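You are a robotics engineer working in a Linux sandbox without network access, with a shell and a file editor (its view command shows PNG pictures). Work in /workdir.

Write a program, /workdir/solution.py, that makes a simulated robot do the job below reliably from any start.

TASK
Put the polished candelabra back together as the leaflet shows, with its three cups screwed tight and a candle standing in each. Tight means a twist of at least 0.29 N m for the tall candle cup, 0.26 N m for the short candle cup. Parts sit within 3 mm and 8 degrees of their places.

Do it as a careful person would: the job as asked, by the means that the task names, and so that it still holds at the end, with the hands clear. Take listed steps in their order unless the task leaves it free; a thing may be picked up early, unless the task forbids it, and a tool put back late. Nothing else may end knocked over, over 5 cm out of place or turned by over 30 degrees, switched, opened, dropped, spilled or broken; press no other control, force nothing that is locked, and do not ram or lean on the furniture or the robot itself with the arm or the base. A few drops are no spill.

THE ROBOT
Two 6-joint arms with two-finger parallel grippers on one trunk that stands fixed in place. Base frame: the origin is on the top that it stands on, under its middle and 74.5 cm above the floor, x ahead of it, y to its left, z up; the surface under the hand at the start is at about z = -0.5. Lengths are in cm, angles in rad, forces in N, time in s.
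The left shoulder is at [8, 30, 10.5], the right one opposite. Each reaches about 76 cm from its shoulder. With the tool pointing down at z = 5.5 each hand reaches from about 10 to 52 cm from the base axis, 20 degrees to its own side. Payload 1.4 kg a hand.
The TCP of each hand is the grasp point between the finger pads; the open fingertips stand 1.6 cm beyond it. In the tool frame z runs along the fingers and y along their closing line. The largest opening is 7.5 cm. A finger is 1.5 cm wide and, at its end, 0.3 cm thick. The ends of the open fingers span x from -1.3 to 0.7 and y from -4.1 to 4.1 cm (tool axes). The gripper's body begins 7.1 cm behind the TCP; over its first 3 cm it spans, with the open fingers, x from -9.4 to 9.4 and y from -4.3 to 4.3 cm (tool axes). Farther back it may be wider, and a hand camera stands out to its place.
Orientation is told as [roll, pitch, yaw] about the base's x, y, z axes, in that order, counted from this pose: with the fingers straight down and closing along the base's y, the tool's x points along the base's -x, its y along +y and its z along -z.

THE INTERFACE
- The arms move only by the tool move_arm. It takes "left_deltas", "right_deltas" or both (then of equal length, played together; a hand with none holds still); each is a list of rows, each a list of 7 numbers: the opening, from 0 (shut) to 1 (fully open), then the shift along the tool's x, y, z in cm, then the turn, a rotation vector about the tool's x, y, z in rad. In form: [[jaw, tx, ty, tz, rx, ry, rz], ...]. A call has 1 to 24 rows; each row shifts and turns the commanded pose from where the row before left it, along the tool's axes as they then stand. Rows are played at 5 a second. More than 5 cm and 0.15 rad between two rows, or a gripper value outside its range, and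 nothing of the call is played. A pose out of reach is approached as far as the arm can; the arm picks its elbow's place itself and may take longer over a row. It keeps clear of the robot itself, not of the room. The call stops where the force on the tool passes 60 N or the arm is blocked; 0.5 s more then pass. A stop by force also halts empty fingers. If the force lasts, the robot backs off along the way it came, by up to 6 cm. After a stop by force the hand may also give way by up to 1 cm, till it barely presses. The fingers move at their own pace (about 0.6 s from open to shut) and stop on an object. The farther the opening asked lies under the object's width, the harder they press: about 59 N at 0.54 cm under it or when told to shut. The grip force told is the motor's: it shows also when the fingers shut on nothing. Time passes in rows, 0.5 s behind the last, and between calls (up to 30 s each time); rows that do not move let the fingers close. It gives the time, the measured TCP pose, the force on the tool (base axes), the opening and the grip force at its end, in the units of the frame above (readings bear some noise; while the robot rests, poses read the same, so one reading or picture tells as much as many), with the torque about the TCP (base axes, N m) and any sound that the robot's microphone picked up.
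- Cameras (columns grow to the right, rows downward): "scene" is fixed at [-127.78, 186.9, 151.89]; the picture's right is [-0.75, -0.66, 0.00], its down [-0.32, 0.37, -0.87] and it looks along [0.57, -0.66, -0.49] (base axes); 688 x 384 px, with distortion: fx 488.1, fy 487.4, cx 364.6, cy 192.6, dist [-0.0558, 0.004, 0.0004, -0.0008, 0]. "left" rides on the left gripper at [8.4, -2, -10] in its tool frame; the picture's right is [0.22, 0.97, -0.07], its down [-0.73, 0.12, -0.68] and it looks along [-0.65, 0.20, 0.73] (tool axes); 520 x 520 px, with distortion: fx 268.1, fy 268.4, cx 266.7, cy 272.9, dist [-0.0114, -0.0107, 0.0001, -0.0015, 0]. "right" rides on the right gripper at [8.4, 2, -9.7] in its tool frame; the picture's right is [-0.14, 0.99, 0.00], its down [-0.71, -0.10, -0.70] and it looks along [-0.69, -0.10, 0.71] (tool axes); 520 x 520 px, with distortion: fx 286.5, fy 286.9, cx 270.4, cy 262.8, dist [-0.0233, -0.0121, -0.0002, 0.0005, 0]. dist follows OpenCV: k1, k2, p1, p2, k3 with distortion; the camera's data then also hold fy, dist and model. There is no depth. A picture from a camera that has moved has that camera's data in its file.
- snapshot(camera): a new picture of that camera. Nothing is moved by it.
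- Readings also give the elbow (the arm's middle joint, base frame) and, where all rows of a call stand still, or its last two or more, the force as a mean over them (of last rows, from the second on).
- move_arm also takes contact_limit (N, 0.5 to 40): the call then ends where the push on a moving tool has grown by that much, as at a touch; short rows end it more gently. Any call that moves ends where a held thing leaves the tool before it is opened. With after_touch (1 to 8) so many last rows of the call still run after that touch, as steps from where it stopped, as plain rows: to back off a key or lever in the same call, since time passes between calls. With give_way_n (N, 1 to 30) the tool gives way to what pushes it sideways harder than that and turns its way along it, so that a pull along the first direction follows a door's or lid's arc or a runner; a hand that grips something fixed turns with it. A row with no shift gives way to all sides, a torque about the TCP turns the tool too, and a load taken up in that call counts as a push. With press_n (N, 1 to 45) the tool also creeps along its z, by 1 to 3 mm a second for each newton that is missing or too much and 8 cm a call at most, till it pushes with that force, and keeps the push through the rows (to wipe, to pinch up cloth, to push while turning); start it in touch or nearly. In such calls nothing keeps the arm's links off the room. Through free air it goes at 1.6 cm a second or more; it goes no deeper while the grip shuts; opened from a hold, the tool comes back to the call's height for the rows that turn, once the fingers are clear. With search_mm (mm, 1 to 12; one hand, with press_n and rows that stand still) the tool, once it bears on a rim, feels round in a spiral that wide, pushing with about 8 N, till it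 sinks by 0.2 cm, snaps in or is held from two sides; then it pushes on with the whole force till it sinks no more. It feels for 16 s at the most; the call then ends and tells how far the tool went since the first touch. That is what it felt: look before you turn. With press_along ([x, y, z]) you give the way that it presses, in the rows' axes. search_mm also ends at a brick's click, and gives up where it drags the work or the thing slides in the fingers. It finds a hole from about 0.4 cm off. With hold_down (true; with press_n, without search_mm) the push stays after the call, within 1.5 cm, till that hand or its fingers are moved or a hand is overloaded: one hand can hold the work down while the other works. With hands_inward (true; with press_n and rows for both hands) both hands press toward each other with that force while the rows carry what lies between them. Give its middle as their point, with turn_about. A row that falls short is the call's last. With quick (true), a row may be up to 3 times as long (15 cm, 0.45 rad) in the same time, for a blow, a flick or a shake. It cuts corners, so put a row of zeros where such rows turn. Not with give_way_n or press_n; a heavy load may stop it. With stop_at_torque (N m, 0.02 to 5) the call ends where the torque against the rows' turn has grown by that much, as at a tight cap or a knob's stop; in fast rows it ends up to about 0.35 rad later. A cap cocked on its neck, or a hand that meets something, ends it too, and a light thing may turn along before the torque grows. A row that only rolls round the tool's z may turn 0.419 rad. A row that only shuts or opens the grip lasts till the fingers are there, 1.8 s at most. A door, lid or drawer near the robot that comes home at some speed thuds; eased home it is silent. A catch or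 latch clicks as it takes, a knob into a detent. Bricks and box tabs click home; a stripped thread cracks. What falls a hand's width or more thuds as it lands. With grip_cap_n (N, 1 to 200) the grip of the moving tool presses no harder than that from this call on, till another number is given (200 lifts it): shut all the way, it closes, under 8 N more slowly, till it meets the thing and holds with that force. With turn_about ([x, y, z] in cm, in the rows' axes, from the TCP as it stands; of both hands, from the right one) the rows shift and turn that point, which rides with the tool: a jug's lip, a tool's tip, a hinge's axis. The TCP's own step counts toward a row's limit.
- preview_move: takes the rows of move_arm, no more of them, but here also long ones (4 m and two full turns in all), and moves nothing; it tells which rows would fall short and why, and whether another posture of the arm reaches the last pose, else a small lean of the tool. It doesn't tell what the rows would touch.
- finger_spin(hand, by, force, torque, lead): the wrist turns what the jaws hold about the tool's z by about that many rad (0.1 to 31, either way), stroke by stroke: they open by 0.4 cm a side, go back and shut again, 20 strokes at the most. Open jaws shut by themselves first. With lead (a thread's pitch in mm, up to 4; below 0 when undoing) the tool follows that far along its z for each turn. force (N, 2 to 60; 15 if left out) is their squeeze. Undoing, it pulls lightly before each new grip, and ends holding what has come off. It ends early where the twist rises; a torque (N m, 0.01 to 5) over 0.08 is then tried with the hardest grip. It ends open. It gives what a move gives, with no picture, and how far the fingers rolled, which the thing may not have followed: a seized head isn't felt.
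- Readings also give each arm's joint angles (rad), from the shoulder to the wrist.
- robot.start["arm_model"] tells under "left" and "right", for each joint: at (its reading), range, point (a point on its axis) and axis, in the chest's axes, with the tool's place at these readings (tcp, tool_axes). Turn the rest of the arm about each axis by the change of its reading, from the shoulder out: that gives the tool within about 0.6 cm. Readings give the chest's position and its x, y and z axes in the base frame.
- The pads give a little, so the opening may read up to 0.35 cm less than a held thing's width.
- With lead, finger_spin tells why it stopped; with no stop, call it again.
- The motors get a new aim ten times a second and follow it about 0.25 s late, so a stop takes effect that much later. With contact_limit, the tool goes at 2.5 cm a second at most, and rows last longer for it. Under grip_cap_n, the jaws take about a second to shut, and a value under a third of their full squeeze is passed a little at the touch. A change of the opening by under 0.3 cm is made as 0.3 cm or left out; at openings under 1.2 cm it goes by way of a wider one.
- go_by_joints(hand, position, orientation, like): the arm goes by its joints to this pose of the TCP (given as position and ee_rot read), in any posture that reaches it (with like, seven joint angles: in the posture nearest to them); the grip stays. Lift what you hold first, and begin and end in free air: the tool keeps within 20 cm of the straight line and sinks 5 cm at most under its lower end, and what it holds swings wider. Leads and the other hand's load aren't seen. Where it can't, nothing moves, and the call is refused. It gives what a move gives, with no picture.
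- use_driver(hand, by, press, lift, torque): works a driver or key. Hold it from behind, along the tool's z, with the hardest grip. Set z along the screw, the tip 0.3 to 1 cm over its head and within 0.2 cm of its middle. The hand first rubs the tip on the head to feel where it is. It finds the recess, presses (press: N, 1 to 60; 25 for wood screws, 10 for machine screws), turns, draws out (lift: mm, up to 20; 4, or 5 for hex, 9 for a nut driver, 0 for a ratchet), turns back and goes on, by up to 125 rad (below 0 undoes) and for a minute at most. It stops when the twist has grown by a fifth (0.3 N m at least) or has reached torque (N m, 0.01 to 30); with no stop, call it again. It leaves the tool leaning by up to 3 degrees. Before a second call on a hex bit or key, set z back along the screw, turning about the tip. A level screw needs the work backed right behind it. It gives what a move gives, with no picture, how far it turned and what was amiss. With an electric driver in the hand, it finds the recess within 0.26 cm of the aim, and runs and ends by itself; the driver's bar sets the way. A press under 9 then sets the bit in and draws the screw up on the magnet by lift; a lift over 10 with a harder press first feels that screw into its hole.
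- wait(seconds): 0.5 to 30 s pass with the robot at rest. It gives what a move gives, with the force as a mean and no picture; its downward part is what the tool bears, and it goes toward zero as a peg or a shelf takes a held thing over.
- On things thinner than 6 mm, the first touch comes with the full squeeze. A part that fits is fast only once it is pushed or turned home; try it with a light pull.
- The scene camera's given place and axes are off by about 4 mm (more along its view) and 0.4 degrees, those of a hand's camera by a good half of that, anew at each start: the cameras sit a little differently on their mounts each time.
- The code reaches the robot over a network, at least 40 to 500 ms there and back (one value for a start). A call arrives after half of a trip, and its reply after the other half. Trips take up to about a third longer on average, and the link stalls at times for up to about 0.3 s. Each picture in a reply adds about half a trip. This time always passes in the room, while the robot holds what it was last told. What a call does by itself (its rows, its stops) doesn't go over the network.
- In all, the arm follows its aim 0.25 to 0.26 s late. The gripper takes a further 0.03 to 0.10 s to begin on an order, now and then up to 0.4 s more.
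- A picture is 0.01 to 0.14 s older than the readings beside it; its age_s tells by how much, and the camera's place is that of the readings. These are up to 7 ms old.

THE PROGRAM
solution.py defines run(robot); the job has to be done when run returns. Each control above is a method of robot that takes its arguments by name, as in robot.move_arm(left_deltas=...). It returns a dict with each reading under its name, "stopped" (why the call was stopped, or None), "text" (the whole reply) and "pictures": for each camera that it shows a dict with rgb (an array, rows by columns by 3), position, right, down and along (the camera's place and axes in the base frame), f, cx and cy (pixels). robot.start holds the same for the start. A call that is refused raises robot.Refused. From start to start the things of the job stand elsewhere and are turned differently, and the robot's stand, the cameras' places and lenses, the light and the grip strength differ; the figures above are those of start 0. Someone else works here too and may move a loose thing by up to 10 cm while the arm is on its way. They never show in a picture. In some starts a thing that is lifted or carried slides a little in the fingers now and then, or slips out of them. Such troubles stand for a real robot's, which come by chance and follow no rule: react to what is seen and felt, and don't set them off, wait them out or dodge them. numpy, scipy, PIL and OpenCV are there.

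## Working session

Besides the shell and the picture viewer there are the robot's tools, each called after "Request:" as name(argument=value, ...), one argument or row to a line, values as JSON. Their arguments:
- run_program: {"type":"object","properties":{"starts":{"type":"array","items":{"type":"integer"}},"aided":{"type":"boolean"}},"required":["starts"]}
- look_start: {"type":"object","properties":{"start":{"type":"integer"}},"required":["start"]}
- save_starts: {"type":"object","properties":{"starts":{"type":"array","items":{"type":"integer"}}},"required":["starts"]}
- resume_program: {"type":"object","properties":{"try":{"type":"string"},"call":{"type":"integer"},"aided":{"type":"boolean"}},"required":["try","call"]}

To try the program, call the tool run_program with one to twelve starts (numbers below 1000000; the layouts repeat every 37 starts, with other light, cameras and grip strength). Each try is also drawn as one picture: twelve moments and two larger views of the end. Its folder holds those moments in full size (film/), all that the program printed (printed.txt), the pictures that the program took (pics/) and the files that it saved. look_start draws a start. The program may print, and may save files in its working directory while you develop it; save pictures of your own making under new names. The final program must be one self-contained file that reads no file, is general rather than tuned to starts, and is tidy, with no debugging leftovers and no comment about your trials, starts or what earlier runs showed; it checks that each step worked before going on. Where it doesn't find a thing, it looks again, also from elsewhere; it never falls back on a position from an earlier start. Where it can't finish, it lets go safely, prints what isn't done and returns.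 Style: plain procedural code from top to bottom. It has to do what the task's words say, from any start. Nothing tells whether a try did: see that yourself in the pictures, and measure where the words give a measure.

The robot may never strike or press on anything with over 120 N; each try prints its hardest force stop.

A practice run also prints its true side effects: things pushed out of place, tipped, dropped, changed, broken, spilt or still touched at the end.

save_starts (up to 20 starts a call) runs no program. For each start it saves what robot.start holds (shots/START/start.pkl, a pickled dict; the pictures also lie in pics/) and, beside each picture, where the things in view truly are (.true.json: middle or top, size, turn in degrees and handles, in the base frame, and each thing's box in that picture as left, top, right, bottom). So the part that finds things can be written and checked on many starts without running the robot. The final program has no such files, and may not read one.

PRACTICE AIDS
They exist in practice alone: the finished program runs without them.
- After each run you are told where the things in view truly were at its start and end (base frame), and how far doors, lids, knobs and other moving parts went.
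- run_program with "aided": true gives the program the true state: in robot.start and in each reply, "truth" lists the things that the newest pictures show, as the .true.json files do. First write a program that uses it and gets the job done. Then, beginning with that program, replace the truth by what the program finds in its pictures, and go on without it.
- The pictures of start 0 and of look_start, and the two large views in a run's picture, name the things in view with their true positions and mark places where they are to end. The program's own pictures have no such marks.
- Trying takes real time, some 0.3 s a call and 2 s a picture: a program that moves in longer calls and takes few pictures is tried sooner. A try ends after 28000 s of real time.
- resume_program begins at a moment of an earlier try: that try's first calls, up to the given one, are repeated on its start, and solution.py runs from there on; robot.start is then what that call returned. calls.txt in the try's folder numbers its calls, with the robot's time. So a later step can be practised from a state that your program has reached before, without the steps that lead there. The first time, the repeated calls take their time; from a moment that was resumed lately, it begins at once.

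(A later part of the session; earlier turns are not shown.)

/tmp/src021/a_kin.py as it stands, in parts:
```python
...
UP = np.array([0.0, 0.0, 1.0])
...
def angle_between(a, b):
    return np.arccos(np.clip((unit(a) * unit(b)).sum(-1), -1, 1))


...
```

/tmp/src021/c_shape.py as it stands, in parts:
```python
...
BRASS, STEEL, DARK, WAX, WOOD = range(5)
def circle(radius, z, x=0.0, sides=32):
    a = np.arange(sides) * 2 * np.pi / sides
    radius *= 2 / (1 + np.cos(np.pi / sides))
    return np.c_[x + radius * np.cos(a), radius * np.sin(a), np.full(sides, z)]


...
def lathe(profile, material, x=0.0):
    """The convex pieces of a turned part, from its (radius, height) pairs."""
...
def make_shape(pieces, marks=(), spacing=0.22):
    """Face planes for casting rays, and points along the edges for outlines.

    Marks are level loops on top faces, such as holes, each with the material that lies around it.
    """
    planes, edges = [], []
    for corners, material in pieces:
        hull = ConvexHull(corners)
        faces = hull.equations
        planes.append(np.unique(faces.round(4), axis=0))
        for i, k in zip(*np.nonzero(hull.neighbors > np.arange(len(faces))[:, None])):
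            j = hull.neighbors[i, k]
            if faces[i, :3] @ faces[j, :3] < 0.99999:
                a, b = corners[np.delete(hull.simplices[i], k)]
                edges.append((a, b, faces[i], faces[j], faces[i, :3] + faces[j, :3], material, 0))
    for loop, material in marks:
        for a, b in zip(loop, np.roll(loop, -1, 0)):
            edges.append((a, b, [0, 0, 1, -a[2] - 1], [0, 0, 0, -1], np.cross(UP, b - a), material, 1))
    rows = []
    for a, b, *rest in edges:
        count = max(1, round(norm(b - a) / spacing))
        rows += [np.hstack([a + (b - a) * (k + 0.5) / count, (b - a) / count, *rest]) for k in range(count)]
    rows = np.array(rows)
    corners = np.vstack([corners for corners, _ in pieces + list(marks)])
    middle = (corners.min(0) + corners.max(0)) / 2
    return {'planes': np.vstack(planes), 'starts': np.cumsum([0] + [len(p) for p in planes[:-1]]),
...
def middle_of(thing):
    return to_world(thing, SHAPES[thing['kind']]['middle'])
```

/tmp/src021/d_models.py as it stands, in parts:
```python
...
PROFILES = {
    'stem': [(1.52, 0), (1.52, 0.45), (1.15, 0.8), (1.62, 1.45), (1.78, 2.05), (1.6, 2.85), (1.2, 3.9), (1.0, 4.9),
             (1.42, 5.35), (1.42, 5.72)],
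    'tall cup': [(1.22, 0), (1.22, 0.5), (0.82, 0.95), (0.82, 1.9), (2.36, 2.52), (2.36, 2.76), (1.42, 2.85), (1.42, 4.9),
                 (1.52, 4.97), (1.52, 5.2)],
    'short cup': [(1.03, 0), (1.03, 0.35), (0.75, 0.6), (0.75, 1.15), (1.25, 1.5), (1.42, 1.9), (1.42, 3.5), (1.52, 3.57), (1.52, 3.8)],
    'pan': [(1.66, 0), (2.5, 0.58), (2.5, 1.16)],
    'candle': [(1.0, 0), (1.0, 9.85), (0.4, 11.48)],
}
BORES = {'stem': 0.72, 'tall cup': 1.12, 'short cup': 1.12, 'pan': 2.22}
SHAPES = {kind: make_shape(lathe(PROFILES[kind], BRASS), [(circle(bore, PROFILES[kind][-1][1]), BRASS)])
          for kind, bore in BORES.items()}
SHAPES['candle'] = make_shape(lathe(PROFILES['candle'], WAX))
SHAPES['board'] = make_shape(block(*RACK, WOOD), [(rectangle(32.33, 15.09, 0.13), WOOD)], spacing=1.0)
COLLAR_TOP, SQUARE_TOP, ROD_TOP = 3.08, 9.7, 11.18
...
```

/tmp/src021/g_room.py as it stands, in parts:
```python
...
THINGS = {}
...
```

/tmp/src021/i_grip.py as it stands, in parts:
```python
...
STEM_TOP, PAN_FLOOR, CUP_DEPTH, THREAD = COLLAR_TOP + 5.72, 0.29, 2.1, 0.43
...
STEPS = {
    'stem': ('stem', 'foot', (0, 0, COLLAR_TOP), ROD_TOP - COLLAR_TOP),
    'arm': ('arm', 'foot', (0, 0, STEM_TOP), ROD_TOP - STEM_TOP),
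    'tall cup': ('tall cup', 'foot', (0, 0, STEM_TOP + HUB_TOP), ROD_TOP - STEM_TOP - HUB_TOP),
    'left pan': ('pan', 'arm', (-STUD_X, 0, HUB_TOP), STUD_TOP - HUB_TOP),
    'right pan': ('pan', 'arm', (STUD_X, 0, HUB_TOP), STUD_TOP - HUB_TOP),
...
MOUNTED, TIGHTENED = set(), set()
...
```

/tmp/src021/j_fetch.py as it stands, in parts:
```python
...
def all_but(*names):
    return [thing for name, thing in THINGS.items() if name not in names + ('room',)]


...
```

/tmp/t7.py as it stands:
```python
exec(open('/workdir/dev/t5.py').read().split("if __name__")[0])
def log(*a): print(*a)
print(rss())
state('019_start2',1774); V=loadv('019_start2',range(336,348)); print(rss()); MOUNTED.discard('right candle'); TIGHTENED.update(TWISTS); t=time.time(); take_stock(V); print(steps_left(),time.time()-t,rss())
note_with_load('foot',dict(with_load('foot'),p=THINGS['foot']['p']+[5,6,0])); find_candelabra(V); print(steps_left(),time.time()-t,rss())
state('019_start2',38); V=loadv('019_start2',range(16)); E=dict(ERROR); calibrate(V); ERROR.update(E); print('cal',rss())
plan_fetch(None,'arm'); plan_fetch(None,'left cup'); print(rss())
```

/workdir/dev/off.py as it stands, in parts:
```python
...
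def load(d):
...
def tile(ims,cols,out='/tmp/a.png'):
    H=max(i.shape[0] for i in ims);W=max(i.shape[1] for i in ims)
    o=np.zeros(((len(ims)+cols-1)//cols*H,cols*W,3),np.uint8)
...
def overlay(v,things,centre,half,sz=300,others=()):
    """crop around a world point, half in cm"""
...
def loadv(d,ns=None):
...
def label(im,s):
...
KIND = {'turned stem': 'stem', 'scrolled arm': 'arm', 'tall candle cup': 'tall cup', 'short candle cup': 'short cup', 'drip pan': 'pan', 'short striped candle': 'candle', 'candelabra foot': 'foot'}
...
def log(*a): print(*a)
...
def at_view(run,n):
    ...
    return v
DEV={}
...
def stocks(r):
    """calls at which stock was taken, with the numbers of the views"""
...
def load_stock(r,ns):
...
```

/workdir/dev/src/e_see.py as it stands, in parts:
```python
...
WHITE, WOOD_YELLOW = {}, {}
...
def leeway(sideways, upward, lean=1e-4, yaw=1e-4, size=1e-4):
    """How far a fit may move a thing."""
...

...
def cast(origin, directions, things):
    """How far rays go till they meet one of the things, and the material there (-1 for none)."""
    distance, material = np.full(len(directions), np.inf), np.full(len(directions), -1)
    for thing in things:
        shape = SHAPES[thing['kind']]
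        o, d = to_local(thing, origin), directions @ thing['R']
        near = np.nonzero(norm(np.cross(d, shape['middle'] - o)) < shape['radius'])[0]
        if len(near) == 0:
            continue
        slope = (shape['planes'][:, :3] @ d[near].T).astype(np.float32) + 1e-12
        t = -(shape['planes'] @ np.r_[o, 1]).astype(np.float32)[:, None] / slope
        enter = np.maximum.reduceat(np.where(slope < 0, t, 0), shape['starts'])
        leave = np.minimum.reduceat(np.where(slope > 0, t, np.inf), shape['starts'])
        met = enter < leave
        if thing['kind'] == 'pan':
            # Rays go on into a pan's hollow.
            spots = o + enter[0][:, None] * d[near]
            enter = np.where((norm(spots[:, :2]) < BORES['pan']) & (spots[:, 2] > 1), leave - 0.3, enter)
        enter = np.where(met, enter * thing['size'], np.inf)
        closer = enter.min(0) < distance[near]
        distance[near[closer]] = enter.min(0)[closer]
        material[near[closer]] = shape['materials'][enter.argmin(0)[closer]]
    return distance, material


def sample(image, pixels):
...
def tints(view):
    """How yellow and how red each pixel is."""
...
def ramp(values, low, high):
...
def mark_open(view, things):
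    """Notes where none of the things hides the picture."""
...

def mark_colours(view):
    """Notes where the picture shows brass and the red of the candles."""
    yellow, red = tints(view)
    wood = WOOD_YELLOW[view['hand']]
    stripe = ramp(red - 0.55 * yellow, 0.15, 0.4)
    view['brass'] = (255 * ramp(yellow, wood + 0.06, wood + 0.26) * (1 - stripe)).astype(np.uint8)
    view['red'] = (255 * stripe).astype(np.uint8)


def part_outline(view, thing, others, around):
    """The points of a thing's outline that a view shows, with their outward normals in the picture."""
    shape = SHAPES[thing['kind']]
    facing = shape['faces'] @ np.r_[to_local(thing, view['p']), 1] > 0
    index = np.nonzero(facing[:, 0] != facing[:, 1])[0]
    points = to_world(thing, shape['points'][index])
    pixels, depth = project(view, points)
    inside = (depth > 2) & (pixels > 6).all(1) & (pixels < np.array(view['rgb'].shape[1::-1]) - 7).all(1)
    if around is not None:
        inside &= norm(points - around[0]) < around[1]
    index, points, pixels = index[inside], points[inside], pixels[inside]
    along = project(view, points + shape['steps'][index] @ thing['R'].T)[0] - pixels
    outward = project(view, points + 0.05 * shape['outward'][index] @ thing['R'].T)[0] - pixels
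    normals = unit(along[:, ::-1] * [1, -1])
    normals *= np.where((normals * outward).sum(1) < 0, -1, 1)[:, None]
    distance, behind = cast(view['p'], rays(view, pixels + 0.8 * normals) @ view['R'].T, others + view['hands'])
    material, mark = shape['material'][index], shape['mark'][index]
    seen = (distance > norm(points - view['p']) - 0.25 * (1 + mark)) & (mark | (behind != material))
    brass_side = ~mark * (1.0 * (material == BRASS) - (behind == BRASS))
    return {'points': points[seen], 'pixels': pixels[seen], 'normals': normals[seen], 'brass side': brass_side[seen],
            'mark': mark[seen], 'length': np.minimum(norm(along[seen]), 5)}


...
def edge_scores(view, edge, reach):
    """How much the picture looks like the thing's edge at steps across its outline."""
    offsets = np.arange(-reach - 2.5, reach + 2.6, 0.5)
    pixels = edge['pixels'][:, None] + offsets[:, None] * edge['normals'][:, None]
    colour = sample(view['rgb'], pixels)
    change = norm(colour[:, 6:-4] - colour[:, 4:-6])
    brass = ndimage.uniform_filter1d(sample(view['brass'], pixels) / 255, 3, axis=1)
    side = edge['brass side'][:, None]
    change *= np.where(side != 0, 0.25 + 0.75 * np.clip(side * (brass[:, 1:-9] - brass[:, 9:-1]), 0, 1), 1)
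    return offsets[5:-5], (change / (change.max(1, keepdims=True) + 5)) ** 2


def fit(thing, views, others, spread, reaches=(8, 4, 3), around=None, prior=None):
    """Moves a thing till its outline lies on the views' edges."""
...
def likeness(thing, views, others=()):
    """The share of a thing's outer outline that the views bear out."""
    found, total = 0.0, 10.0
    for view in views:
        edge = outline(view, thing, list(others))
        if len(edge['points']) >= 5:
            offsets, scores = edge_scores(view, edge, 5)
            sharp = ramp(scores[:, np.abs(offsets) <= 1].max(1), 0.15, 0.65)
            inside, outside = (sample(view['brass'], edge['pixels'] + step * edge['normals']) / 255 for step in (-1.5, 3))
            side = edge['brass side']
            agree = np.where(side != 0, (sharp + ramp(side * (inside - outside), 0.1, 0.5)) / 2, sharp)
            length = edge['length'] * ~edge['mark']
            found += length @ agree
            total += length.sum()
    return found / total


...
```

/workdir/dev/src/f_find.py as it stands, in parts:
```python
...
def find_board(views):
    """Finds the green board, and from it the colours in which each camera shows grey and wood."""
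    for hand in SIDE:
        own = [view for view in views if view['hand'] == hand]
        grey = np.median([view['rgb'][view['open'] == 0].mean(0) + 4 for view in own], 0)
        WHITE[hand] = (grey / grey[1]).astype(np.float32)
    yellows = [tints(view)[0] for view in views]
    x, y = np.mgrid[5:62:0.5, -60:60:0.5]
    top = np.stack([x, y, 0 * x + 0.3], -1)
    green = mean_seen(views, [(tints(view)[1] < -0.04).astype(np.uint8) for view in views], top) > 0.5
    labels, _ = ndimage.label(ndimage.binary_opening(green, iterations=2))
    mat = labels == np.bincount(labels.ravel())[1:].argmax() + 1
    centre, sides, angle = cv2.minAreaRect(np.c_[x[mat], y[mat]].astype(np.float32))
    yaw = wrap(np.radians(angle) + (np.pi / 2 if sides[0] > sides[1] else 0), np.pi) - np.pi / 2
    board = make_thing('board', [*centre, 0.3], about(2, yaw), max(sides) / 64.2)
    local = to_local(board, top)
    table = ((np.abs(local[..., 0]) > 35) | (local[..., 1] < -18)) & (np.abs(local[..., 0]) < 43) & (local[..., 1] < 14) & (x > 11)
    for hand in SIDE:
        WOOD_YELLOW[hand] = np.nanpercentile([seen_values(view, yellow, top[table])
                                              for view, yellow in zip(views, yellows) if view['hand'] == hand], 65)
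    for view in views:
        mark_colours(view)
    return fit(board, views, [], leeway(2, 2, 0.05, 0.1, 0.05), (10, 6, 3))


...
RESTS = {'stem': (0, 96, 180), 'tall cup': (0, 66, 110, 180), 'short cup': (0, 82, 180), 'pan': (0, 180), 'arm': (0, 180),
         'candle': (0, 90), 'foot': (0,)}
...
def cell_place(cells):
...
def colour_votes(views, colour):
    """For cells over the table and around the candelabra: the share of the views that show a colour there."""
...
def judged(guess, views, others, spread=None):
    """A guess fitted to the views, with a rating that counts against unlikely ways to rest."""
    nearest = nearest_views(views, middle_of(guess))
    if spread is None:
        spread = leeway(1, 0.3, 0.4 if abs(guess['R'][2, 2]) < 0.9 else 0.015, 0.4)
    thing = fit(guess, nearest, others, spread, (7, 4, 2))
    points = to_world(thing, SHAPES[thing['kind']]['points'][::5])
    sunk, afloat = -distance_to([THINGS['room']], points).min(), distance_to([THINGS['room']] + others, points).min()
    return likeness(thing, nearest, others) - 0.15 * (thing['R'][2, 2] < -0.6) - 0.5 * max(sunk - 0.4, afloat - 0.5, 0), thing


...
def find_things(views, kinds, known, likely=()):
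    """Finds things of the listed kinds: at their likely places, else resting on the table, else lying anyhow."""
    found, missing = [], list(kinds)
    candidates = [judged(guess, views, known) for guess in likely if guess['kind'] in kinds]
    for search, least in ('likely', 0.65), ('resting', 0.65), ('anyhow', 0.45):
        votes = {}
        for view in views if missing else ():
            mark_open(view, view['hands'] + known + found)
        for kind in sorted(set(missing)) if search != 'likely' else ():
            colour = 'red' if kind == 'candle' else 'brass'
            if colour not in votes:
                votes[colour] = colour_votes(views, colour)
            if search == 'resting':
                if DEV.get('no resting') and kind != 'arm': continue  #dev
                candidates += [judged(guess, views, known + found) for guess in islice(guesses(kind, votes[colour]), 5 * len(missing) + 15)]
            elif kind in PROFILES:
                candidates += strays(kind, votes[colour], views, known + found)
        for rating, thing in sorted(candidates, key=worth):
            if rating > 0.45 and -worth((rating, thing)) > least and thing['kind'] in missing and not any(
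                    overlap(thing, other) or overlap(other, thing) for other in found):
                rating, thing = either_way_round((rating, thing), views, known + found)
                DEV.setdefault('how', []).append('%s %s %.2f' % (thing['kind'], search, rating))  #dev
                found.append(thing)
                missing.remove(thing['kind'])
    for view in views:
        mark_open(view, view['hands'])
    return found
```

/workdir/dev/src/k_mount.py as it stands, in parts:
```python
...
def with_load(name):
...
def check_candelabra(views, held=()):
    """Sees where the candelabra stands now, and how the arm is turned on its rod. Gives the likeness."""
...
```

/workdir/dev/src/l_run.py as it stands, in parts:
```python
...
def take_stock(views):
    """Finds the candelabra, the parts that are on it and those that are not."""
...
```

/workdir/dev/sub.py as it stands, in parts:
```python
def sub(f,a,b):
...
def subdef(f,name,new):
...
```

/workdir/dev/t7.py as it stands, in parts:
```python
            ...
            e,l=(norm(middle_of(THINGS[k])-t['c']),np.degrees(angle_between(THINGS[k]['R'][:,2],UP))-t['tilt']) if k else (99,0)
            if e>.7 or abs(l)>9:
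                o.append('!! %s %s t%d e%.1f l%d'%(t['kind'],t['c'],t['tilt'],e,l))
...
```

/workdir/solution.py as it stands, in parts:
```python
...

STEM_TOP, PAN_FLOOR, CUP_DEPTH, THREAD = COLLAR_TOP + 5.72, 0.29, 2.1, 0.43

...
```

```bash
cd /workdir/dev; export OMP_NUM_THREADS=1; python3 - <<'E'
from sub import *
subdef('e_see.py','mark_colours','''
def mark_colours(view):
    """Notes where the picture surely shows brass, how much it looks like brass, and where it shows the candles' red."""
    yellow, red = tints(view)
    wood = WOOD_YELLOW[view['hand']]
    stripe = ramp(red - 0.55 * yellow, 0.15, 0.4)
    brass = ramp(yellow, wood + 0.06, wood + 0.26) * (1 - stripe)
    brassy = 0.6 * brass + 0.4 * ramp(yellow, 0.3 * wood, wood + 0.06) * (1 - stripe)
    for name, share in ('brass', brass), ('brassy', brassy), ('red', stripe):
        view[name] = (255 * share).astype(np.uint8)
''')
sub('e_see.py',"sample(view['brass'], pixels)","sample(view['brassy'], pixels)")
sub('e_see.py',"sample(view['brass'], edge","sample(view['brassy'], edge")
sub('f_find.py',"""    return likeness(thing, nearest, others) - 0.15 * (thing['R'][2, 2] < -0.6) - 0.5 * max(sunk - 0.4, afloat - 0.5, 0), thing
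""","""    lean = np.degrees(angle_between(thing['R'][:, 2], UP))
    askew = min(abs(lean - rest) - (7 if rest % 180 else 3) for rest in RESTS[thing['kind']])
    odd = 0.15 * (lean > 127) + 0.1 * ramp(askew, 0, 8) + 0.5 * max(sunk - 0.4, afloat - 0.5, 0)
    return likeness(thing, nearest, others) - odd, thing
""")
E
P1='
import inspect
exec(inspect.getsource(likeness).replace(" * ~edge[\x27mark\x27]",""))
'
(python3 t8.py > /tmp/o1 2>&1 & PATCH="$P1" python3 t8.py >/tmp/o2 2>&1; wait); cat /tmp/o1 /tmp/o2
```

```text
95 margin [-0.01  0.12  0.19  0.29] right [0.59 0.72 0.82 0.87] wrong [0.59 0.67 0.72 0.75] lean err [0.94 4.41]
   ['-0.01 0.59 4 9:38 pan 0>169', '0.05 0.80 1 8:38 pan 0>172', '0.08 0.78 1 11:38 pan 0>169', '0.11 0.70 1 6:38 pan 0>166', '0.12 0.83 2 0:38 pan 0>171', '0.12 0.77 4 4:95 pan 0>170']
95 margin [0.05 0.1  0.16 0.29] right [0.67 0.77 0.81 0.86] wrong [0.58 0.67 0.72 0.75] lean err [0.94 4.41]
   ['0.05 0.79 4 8:38 pan 0>173', '0.08 0.81 5 10:38 pan 0>174', '0.09 0.78 2 4:38 pan 0>172', '0.09 0.67 1 5:38 short cup 69>126', '0.09 0.83 2 7:38 short cup 78>118', '0.10 0.85 1 8:38 pan 0>172']
```

```bash
cd /workdir/dev; export OMP_NUM_THREADS=1; python3 - <<'E'
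from sub import *
sub('e_see.py',"""            length = edge['length'] * ~edge['mark']
            found += length @ agree
            total += length.sum()
""","""            found += edge['length'] @ agree
            total += edge['length'].sum()
""")
sub('e_see.py',"""'brass side': brass_side[seen],
            'mark': mark[seen], 'length'""","""'brass side': brass_side[seen],
            'length'""")
sub('e_see.py',"a thing's outer outline","a thing's outline")
sub('f_find.py',"('likely', 0.65), ('resting', 0.65), ('anyhow', 0.45)","('likely', 0.66), ('resting', 0.73), ('anyhow', 0.45)")
sub('c_shape.py',"""            edges.append((a, b, [0, 0, 1, -a[2] - 1], [0, 0, 0, -1]""","""            edges.append((a, b, [0, 0, 1 if a[2] else -1, -a[2] - 1], [0, 0, 0, -1]""")
sub('c_shape.py',"Marks are level loops on top faces, such as holes,","Marks are level loops on top faces or on the underside, such as holes,")
sub('d_models.py',"""SHAPES = {kind: make_shape(lathe(PROFILES[kind], BRASS), [(circle(bore, PROFILES[kind][-1][1]), BRASS)])
          for kind, bore in BORES.items()}
""","""SHAPES = {kind: make_shape(lathe(PROFILES[kind], BRASS), [(circle(*ring), BRASS) for ring in rings]) for kind, rings in BORES.items()}
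""")
sub('d_models.py',"BORES = {'stem': 0.72, 'tall cup': 1.12, 'short cup': 1.12, 'pan': 2.22}","""PAN_BORE, PAN_FLOOR = 2.22, 0.29
BORES = {'stem': [(0.72, 5.72), (0.72, 0)], 'tall cup': [(1.12, 5.2)], 'short cup': [(1.12, 3.8)],
         'pan': [(PAN_BORE, 1.16), (0.33, PAN_FLOOR), (0.33, 0), (1.66, 0)]}""")
sub('e_see.py',"BORES['pan']","PAN_BORE")
sub('i_grip.py',"STEM_TOP, PAN_FLOOR, CUP_DEPTH, THREAD = COLLAR_TOP + 5.72, 0.29, 2.1, 0.43","STEM_TOP, CUP_DEPTH, THREAD = COLLAR_TOP + 5.72, 2.1, 0.43")
E
python3 - <<'E'
exec(open('/workdir/dev/off.py').read())
import re
ims=[]
for s in 0,2,3,6,8,9,10,11:
    r='021_start%d'%s
    m=[m for l in open('/workdir/runs/%s/log.txt'%r) if (m:=re.search(r'pick look (left pan) (\d+) 0\.[6-9]',l))][0]
    v=at_view(r,int(m[2])); t=fit(THINGS[m[1]],[v],all_but(m[1]),leeway(.5,.3,.01),(10,6,3,2))
    ims.append(label(overlay(v,[t],middle_of(t),2.8,300),'%d %.2f'%(s,likeness(t,[v]))))
tile(ims,4)
E
```

```text
(no output)
```

View /tmp/a.png

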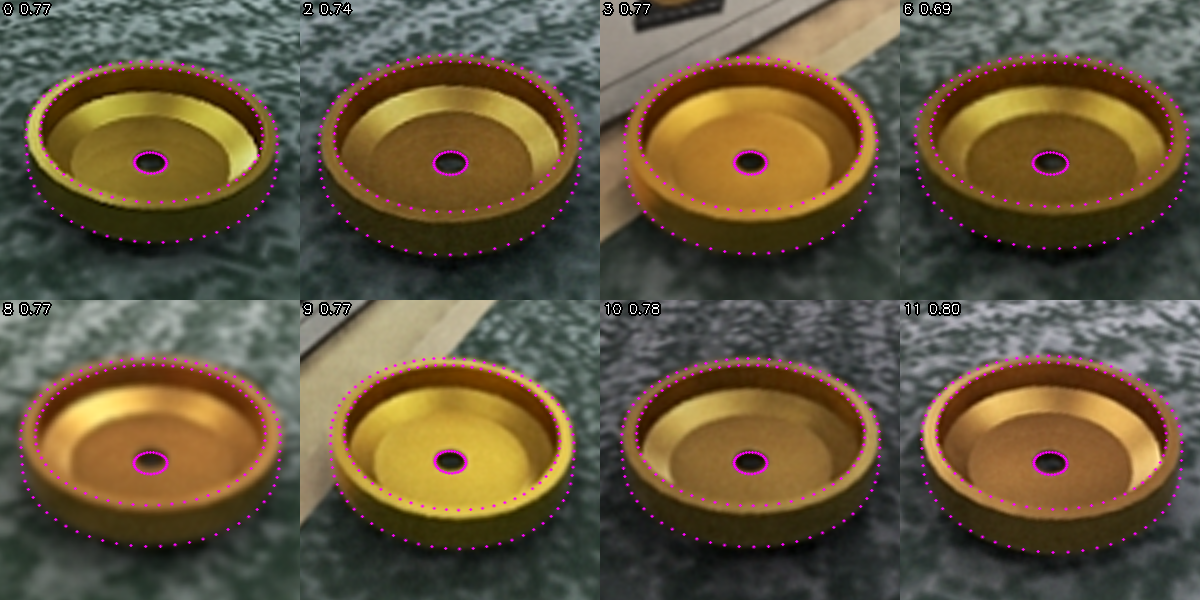

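```bash
cd /workdir/dev; export OMP_NUM_THREADS=1; sed -i 's/(PAN_BORE, 1.16), (0.33, PAN_FLOOR), (0.33, 0)/(PAN_BORE, 1.14), (0.3, PAN_FLOOR), (0.3, 0)/; s/(2.5, 1.16)/(2.5, 1.14)/' src/d_models.py; sed -i 's/if e>.7 or/if e>.95 or/' t7.py; (python3 t7.py /tmp/a.png 021_start{0,1,2,3,4,5,6} > /tmp/o1 2>&1 &  (python3 t7.py /tmp/b.png 021_start{7,8,9,10,11}; python3 t8.py) > /tmp/o2 2>&1; wait); cat /tmp/o1 /tmp/o2 | grep -v 's \[\] \[\] $'
```

```text
0 38 16 20s ['short cup anyhow 0.89'] [] 
1 111 16 20s ['short cup anyhow 0.81'] [] 
2 1052 15 9s ['candle anyhow 0.83'] [] 
2 1123 16 8s ['candle anyhow 0.84'] [] 
3 38 16 18s ['short cup anyhow 0.92'] [] 
3 1082 13 2s [] [('left cup', '0.63')] 
4 38 16 21s ['short cup anyhow 0.92'] [] 
4 95 16 21s ['short cup anyhow 0.92'] [] 
4 556 16 11s ['short cup anyhow 0.92'] [] 
4 637 16 10s ['short cup anyhow 0.92'] [] 
4 676 16 10s ['short cup anyhow 0.91'] [] 
4 717 16 9s ['short cup anyhow 0.91'] [] 
5 38 16 19s ['short cup anyhow 0.68'] [] 
['211568', '138328']
7 38 16 22s ['tall cup anyhow 0.73'] [] 
9 913 16 8s [] []  !! short cup [ 33.4  -34.65  45.48] t20 e55.7 l-19 !! short cup [ 67.4  -33.27   0.58] t87 e53.6 l-86
9 947 16 9s [] []  !! short cup [ 67.4  -33.27   0.58] t87 e53.6 l-86
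9 982 16 9s [] []  !! short cup [ 67.4  -33.27   0.58] t87 e53.6 l-86
10 1134 16 7s ['candle anyhow 0.64'] [] 
11 490 15 10s ['short cup anyhow 0.89'] [] 
['210092', '131612']
95 margin [0.09 0.23 0.28 0.34] right [0.67 0.78 0.82 0.86] wrong [0.52 0.6  0.66 0.73] lean err [0.94 4.24]
   ['0.09 0.67 1 5:38 short cup 69>126', '0.09 0.83 2 7:38 short cup 78>118', '0.20 0.81 1 1:111 short cup 78>121', '0.20 0.82 3 1:38 short cup 78>79', '0.22 0.87 1 8:38 stem 0>178', '0.24 0.83 5 8:38 short cup 70>88']
```

```bash
cd /workdir/dev; export OMP_NUM_THREADS=1; python3 - <<'E'
exec(open('/workdir/dev/off.py').read())
log=lambda *a:None
for s in range(12):
    V,b,T,*c=pickle.load(open('/workdir/data/%s/all.pkl'%s,'rb'))
    B=[t for t in T if t['name']=='green project board'][0]
    print(s,B['centre'],B['yaw'],[(t['name'][:14],t['centre'],t['size'],t['yaw']) for t in T if t['name'] not in KIND and t is not B and 'size' in t][:4])
for r,c in ('0',38),('4',38),('4',717),('3',38),('11',490),('1',111),('2',1052):
    r='021_start'+r; V,T=load_stock(r,stocks(r)[c]); take_stock(V); how=DEV.pop('how',None)
    for name in STEPS.keys()-MOUNTED:
        if 'cup' not in name and not (r[-1]=='2' and 'candle' in name) or name=='tall cup': continue
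        for v in V: mark_open(v,v['hands']+all_but(name))
        votes=colour_votes(V,'red' if 'candle' in name else 'brass'); fill=ndimage.uniform_filter(votes**2,5); o=[]
        for _ in range(5):
            cell=np.array(np.unravel_index(fill.argmax(),fill.shape)); o.append('%.2f@%s'%(fill.max(),(cell_place(cell)-middle_of(THINGS[name])).round(1))); fill[tuple(slice(max(k-7,0),k+8) for k in cell)]=0
        print(r[9:],name,middle_of(THINGS[name]).round(),*o)
E
```

```text
0 [32.9, 3.3, 1.1] -93.0 [('tumbler', [29.9, 75.5, 21.6], [7.4, 7.4, 10.1], 177.0), ('candelabra lea', [60.9, 1.9, 12.8], [42.0, 19.3, 26.5], -93.0)]
1 [33.9, -0.5, 1.1] -85.0 [('tumbler', [21.0, 70.6, 21.5], [7.8, 7.8, 10.1], -175.0), ('candelabra lea', [62.2, 2.5, 12.7], [42.0, 19.3, 26.5], -85.0)]
2 [32.5, 11.2, 1.1] -82.0 [('candelabra lea', [61.3, 14.9, 12.8], [42.0, 19.3, 26.5], -81.0), ('tumbler', [15.9, 81.6, 21.4], [7.6, 7.6, 9.7], -172.0)]
3 [34.7, 1.8, 1.2] -99.0 [('candelabra lea', [60.8, -14.8, 12.8], [42.0, 19.3, 26.5], -99.0), ('tumbler', [40.0, 73.9, 21.3], [7.5, 7.5, 9.5], 171.0)]
4 [35.5, 8.7, 1.0] -92.0 [('candelabra lea', [63.5, 7.7, 12.8], [42.0, 19.3, 26.5], -92.0)]
5 [35.5, -7.1, 1.1] -91.0 [('tumbler', [33.8, 68.1, 21.5], [8.1, 8.1, 10.0], 140.0), ('candelabra lea', [63.5, -7.7, 12.8], [42.0, 19.3, 26.5], -91.0), ('citrus press', [54.1, 70.5, 32.0], [15.4, 20.1, 30.9], -91.0)]
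6 [33.2, 0.4, 1.3] -82.0 [('tumbler', [16.2, 70.6, 22.0], [7.3, 7.3, 10.6], -172.0), ('candelabra lea', [61.0, 4.5, 13.0], [42.0, 19.3, 26.5], -82.0), ('citrus press', [38.3, 80.0, 31.8], [15.1, 19.6, 30.2], -82.0)]
7 [32.5, -4.3, 0.7] -85.0 [('tumbler', [20.3, 72.9, 21.1], [7.2, 7.2, 10.0], 152.0), ('citrus press', [42.6, 74.9, 32.2], [16.1, 20.9, 32.1], -85.0), ('candelabra lea', [60.5, -0.3, 12.4], [42.0, 19.3, 26.5], -85.0)]
8 [36.3, -3.9, 1.0] -85.0 [('tumbler', [25.5, 60.6, 21.4], [8.0, 8.0, 10.1], 167.0), ('citrus press', [42.4, 73.2, 30.4], [14.0, 18.2, 28.1], -136.0), ('candelabra lea', [64.7, -0.8, 12.6], [42.0, 19.3, 26.5], -83.0)]
9 [36.0, 2.3, 0.7] -96.0 [('tumbler', [37.0, 74.6, 21.1], [7.1, 7.1, 9.9], 174.0), ('candelabra lea', [64.0, -0.6, 12.4], [42.0, 19.3, 26.5], -96.0)]
10 [33.6, -0.5, 0.7] -83.0 [('tumbler', [18.9, 70.3, 21.1], [7.3, 7.3, 10.0], -173.0), ('candelabra lea', [61.4, 5.7, 12.4], [42.0, 19.3, 26.5], -84.0), ('citrus press', [41.5, 78.9, 31.9], [15.7, 20.5, 31.5], -83.0)]
11 [32.5, 5.2, 1.2] -93.0 [('tumbler', [29.5, 77.5, 21.4], [7.0, 7.0, 9.7], 177.0), ('candelabra lea', [60.6, 3.9, 12.8], [42.0, 19.3, 26.5], -93.0)]
0 right cup [ 28. -33.   1.] 0.84@[ 0.4  0.3 -0.6] 0.45@[-9.2 -4.9  4.6] 0.42@[-6.  -5.3  4.6] 0.40@[-0.4 -2.9 -1.8] 0.39@[0.  3.5 1.8]
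0 left cup [14. 24.  1.] 0.82@[-0.3 -0.8 -0.2] 0.56@[-0.3  2.4 -1.8] 0.52@[ 0.9 -2.8  3. ] 0.45@[  4.9 -61.6   4.6] 0.42@[  8.1 -62.    4.6]
4 right cup [ 21. -21.   2.] 0.83@[-0.6  0.8 -0.2] 0.66@[-0.2 -2.4 -2.6] 0.56@[  0.2 -10.4   3.8] 0.42@[-0.6  4.   2.6] 0.28@[-3.  -8.8  3.8]
4 left cup [21. 38.  2.] 0.88@[-0.2  0.7  0. ] 0.61@[-0.6  3.9 -2.8] 0.56@[  1.  -70.1   3.6] 0.52@[ 0.2 -2.5  1.6] 0.32@[-0.6  7.1 -2.8]
4 right cup [ 21. -21.   2.] 0.82@[-0.6  0.7 -0.3] 0.64@[ 0.2 -2.5 -2.7] 0.44@[  0.2 -10.5   3.7] 0.41@[-0.2  3.1  2.9] 0.31@[ 9.8 75.5  3.7]
4 left cup [21. 38.  2.] 0.88@[-0.2  1.1 -0. ] 0.62@[ 0.2 -2.1  1.2] 0.59@[-0.6  4.3 -2.8] 0.44@[  1.  -70.1   3.6] 0.31@[10.6 15.9  3.6]
3 right cup [ 10. -16.   1.] 0.78@[ 0.4  0.2 -1.8] 0.66@[1.6 1.8 1.4] 0.59@[  2.  -18.6   4.6] 0.58@[  4.8 -22.2   4.6] 0.54@[  8.  -22.6   4.6]
3 left cup [23. 32.  2.] 0.88@[ 0.9 -0.2  0.4] 0.59@[-11.5 -67.    3.6] 0.58@[ -8.7 -70.6   3.6] 0.54@[ -5.5 -71.    3.6] 0.52@[ 0.5  2.6 -2.8]
11 right cup [ 10. -16.   1.] 0.78@[ 0.5  0.4 -0.8] 0.60@[  6.5 -21.2   4.4] 0.54@[1.3 1.6 2.4] 0.51@[  9.7 -21.2   4.4] 0.43@[39.3  9.2  4.4]
11 left cup [22. 23.  2.] 0.82@[-0.2 -0.5 -0.2] 0.60@[ -5.  -60.9   3.4] 0.52@[-0.2  2.7 -1.8] 0.51@[ -1.8 -60.9   3.4] 0.43@[ 27.8 -30.5   3.4]
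1 right cup [ 13. -22.   1.] 0.84@[ 0.1 -0.1 -0.3] 0.75@[0.9 3.1 2.5] 0.59@[ 11.7 -22.5   4.5] 0.57@[ 14.9 -22.5   4.5] 0.49@[0.9 6.3 4.5]
1 left cup [17. 23.  2.] 0.82@[-0.3 -1.1  0. ] 0.59@[  7.7 -67.5   3.6] 0.57@[ 10.9 -67.5   3.6] 0.55@[ 0.1  2.1 -0.8] 0.47@[ 0.5 -4.3  2.4]
2 right candle [ 25. -12.   6.] 0.12@[-0.   0.4 -1.3] 0.08@[-0.  -0.4 -4.5] 0.06@[ 0.8 -8.8 -7.3] 0.06@[ 0.4 -2.8 -1.3] 0.05@[ 0.8 -6.  -4.1]
```

```bash
cd /workdir/dev; export OMP_NUM_THREADS=1; ./lg 021_start10 962 1092 "xxx" 170 | tail -28; python3 - <<'E'
exec(open('/workdir/dev/off.py').read())
log=lambda *a:None
r='021_start10'
vs=[(v['call'],v['n']) for v in (pickle.load(open(f,'rb')) for f in sorted(glob.glob('/workdir/runs/%s/v/*.pkl'%r)))]
ns=[n for c,n in vs if 970<c<=1092]; print(ns); ims=[]
for n in ns[-6::2]:
    v=at_view(r,n); w=loadv(r,[n+1])[0]
    print(check_candelabra([v,w]))
    ims+=[overlay(x,[with_load('foot')],middle_of(THINGS['left cup']),7,330) for x in (v,w)]
tile(ims[::2]+ims[1::2],3)
E
```

```text
1016 stroke 2.47 of 2.44 [.06 .02 .06 .02 .05 .02 .04 -.01 -.02 .04] [-2.1 -.2 .7] T [.01 -.17 .03] w 2.87 g 50 | helper [.04 .08 -.07] F [-.8 .6 1.1]
1032 stroke 2.46 of 2.44 [.09 .05 .01 .04 .06 -0. .03 -.03 .1 .03] [-1.8 1.4 1.1] T [.06 -.02 .02] w 2.85 g 49 | helper [.05 .08 -.07] F [-.9 -.2 -.4]
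1049 stroke 2.47 of 2.44 [.06 0. .01 .06 0. .06 .04 -.02 .05 .04 -0.] [-1.6 .7 2.5] T [.06 -.05 -.01] w 2.83 g 50 | helper [.04 .08 -.07] F [.3 -.1 .4]
1053 foot [-.18 -.07 0.] [-0. -0. 1.4] .52 yaw -5.0
1053 arm [0. 0. -0.] [0. -0. -1.7]
1053 cup .76 [-.02 .07 .44] TRUE left cup [34.6, 7.9, 12.2] y-6.0 t0 arm [34.5, -.5, 9.9] y89.0 t0 foot [34.4, -.5, 5.6] y-91.0 t0
1067 tighten 2.22 2.18 felt .26 [.26 .3 .08] F [-.4 6.6 7.] T [-.27 -.03 .21] w 2.82 g 50 | helper [.03 .08 -.08] F [-2.8 -.3 1.5]
1068 tighten 2.36 2.33 felt .50 [.3 .28 .1] F [0. 7.6 6.6] T [-.31 -.17 .44] w 2.82 g 50 | helper [.03 .08 -.08] F [-5.3 .6 .5]
1069 tighten 2.39 2.36 felt .28 [.31 .29 .09] F [.3 5.3 8.6] T [.03 .2 .24] w 2.82 g 50 | helper [.03 .08 -.08] F [-3.4 0. 2.]
1070 tighten 2.42 2.38 felt .66 [.31 .28 .09] F [.3 5.9 6.9] T [-.29 -.01 .62] w 2.82 g 50 | helper [.03 .07 -.08] F [-2.9 -.3 1.6]
1071 stroke 2.45 of 2.44 [.05 .03 .03 .04 .03 .08 .04 .19 .26 .5 .28 .66 .28] [3.4 4.6 7.] T [-.01 .35 .28] w 2.82 g 50 | helper [.03 .07 -.08] F [-4.4 .5 3.3]
1075 foot [.31 .01 -0.] [-0. -0. -1.8] .52 yaw -6.8
1075 arm [0. 0. -0.] [0. -0. -1.6]
1075 cup .76 [-.03 .06 .44] TRUE left cup [35.1, 7.9, 12.1] y-144.0 t0 arm [34.7, -.5, 9.9] y88.0 t0 foot [34.7, -.5, 5.6] y-92.0 t0
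1080 tighten .03 .01 felt .33 [-.08 -.02 0.] F [-.4 -2.5 .3] T [.33 -.05 .31] w 2.91 g 50 | helper [.04 .05 -.08] F [-2.7 0. 1.8]
1081 tighten .06 .03 felt .24 [-.01 -.01 .02] F [-1.7 -2. 2.4] T [-.08 -.1 .23] w 2.90 g 50 | helper [.03 .06 -.08] F [-2.2 0. .5]
1082 tighten .09 .06 felt .30 [.13 .05 -0.] F [-.9 -1.2 2.1] T [-.02 -.07 .29] w 2.91 g 50 | helper [.02 .07 -.08] F [-2.6 0. .5]
1083 tighten .12 .08 felt .30 [.17 -.04 .02] F [.2 -1.6 2.2] T [-.11 -.09 .29] w 2.91 g 50 | helper [0. .08 -.07] F [-3.9 .2 1.3]
1084 tighten .15 .11 felt .20 [.21 .01 .01] F [.6 -.7 1.] T [-.06 -.05 .2] w 2.91 g 50 | helper [0. .1 -.07] F [-3.2 -.3 2.3]
1085 tighten .26 .21 felt .46 [.29 -.06 -.01] F [1.2 -1.4 -1.1] T [-.08 -.08 .46] w 2.91 g 50 | helper [-.01 .13 -.07] F [-3.8 -.8 1.9]
1086 tighten .29 .23 felt .35 [.33 -.08 -.02] F [1.6 1.4 .6] T [-.38 -.16 .35] w 2.92 g 50 | helper [-.02 .13 -.07] F [-6.3 .5 3.]
1087 tighten .33 .27 felt .55 [.38 -.05 .02] F [2.3 -1.3 .4] T [-.08 -.1 .55] w 2.92 g 50 | helper [-.01 .14 -.07] F [-3.7 -.5 1.8]
1088 tighten .36 .30 felt .52 [.44 -.07 -0.] F [2.5 -1.6 .1] T [-.13 -.05 .52] w 2.92 g 50 | helper [-.02 .16 -.07] F [-5. -.1 1.7]
1088 stroke .36 of 2.44 [.33 .24 .3 .3 .2 .46 .35 .55 .52] [2.5 -1.6 .1] T [-.13 -.05 .52] w 2.92 g 50 | helper [-.02 .16 -.07] F [-5. -.1 1.7]
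1092 foot [.75 .29 .01] [0. -0. -6.] .45 yaw -12.8
1092 arm [0. 0. -0.] [0. -0. -3.7]
1092 cup .25 [.05 -.36 .42] TRUE left cup [35.8, 8.0, 12.1] y-158.0 t0 arm [35.0, -.4, 9.9] y85.0 t0 foot [35.0, -.4, 5.6] y-95.0 t0
1092 TROUBLE left cup the left cup is not on its thread
[250, 251, 252, 253, 254, 255, 256, 257]
0.5194943291581589
0.5171262322121136
0.47357892647617056
```

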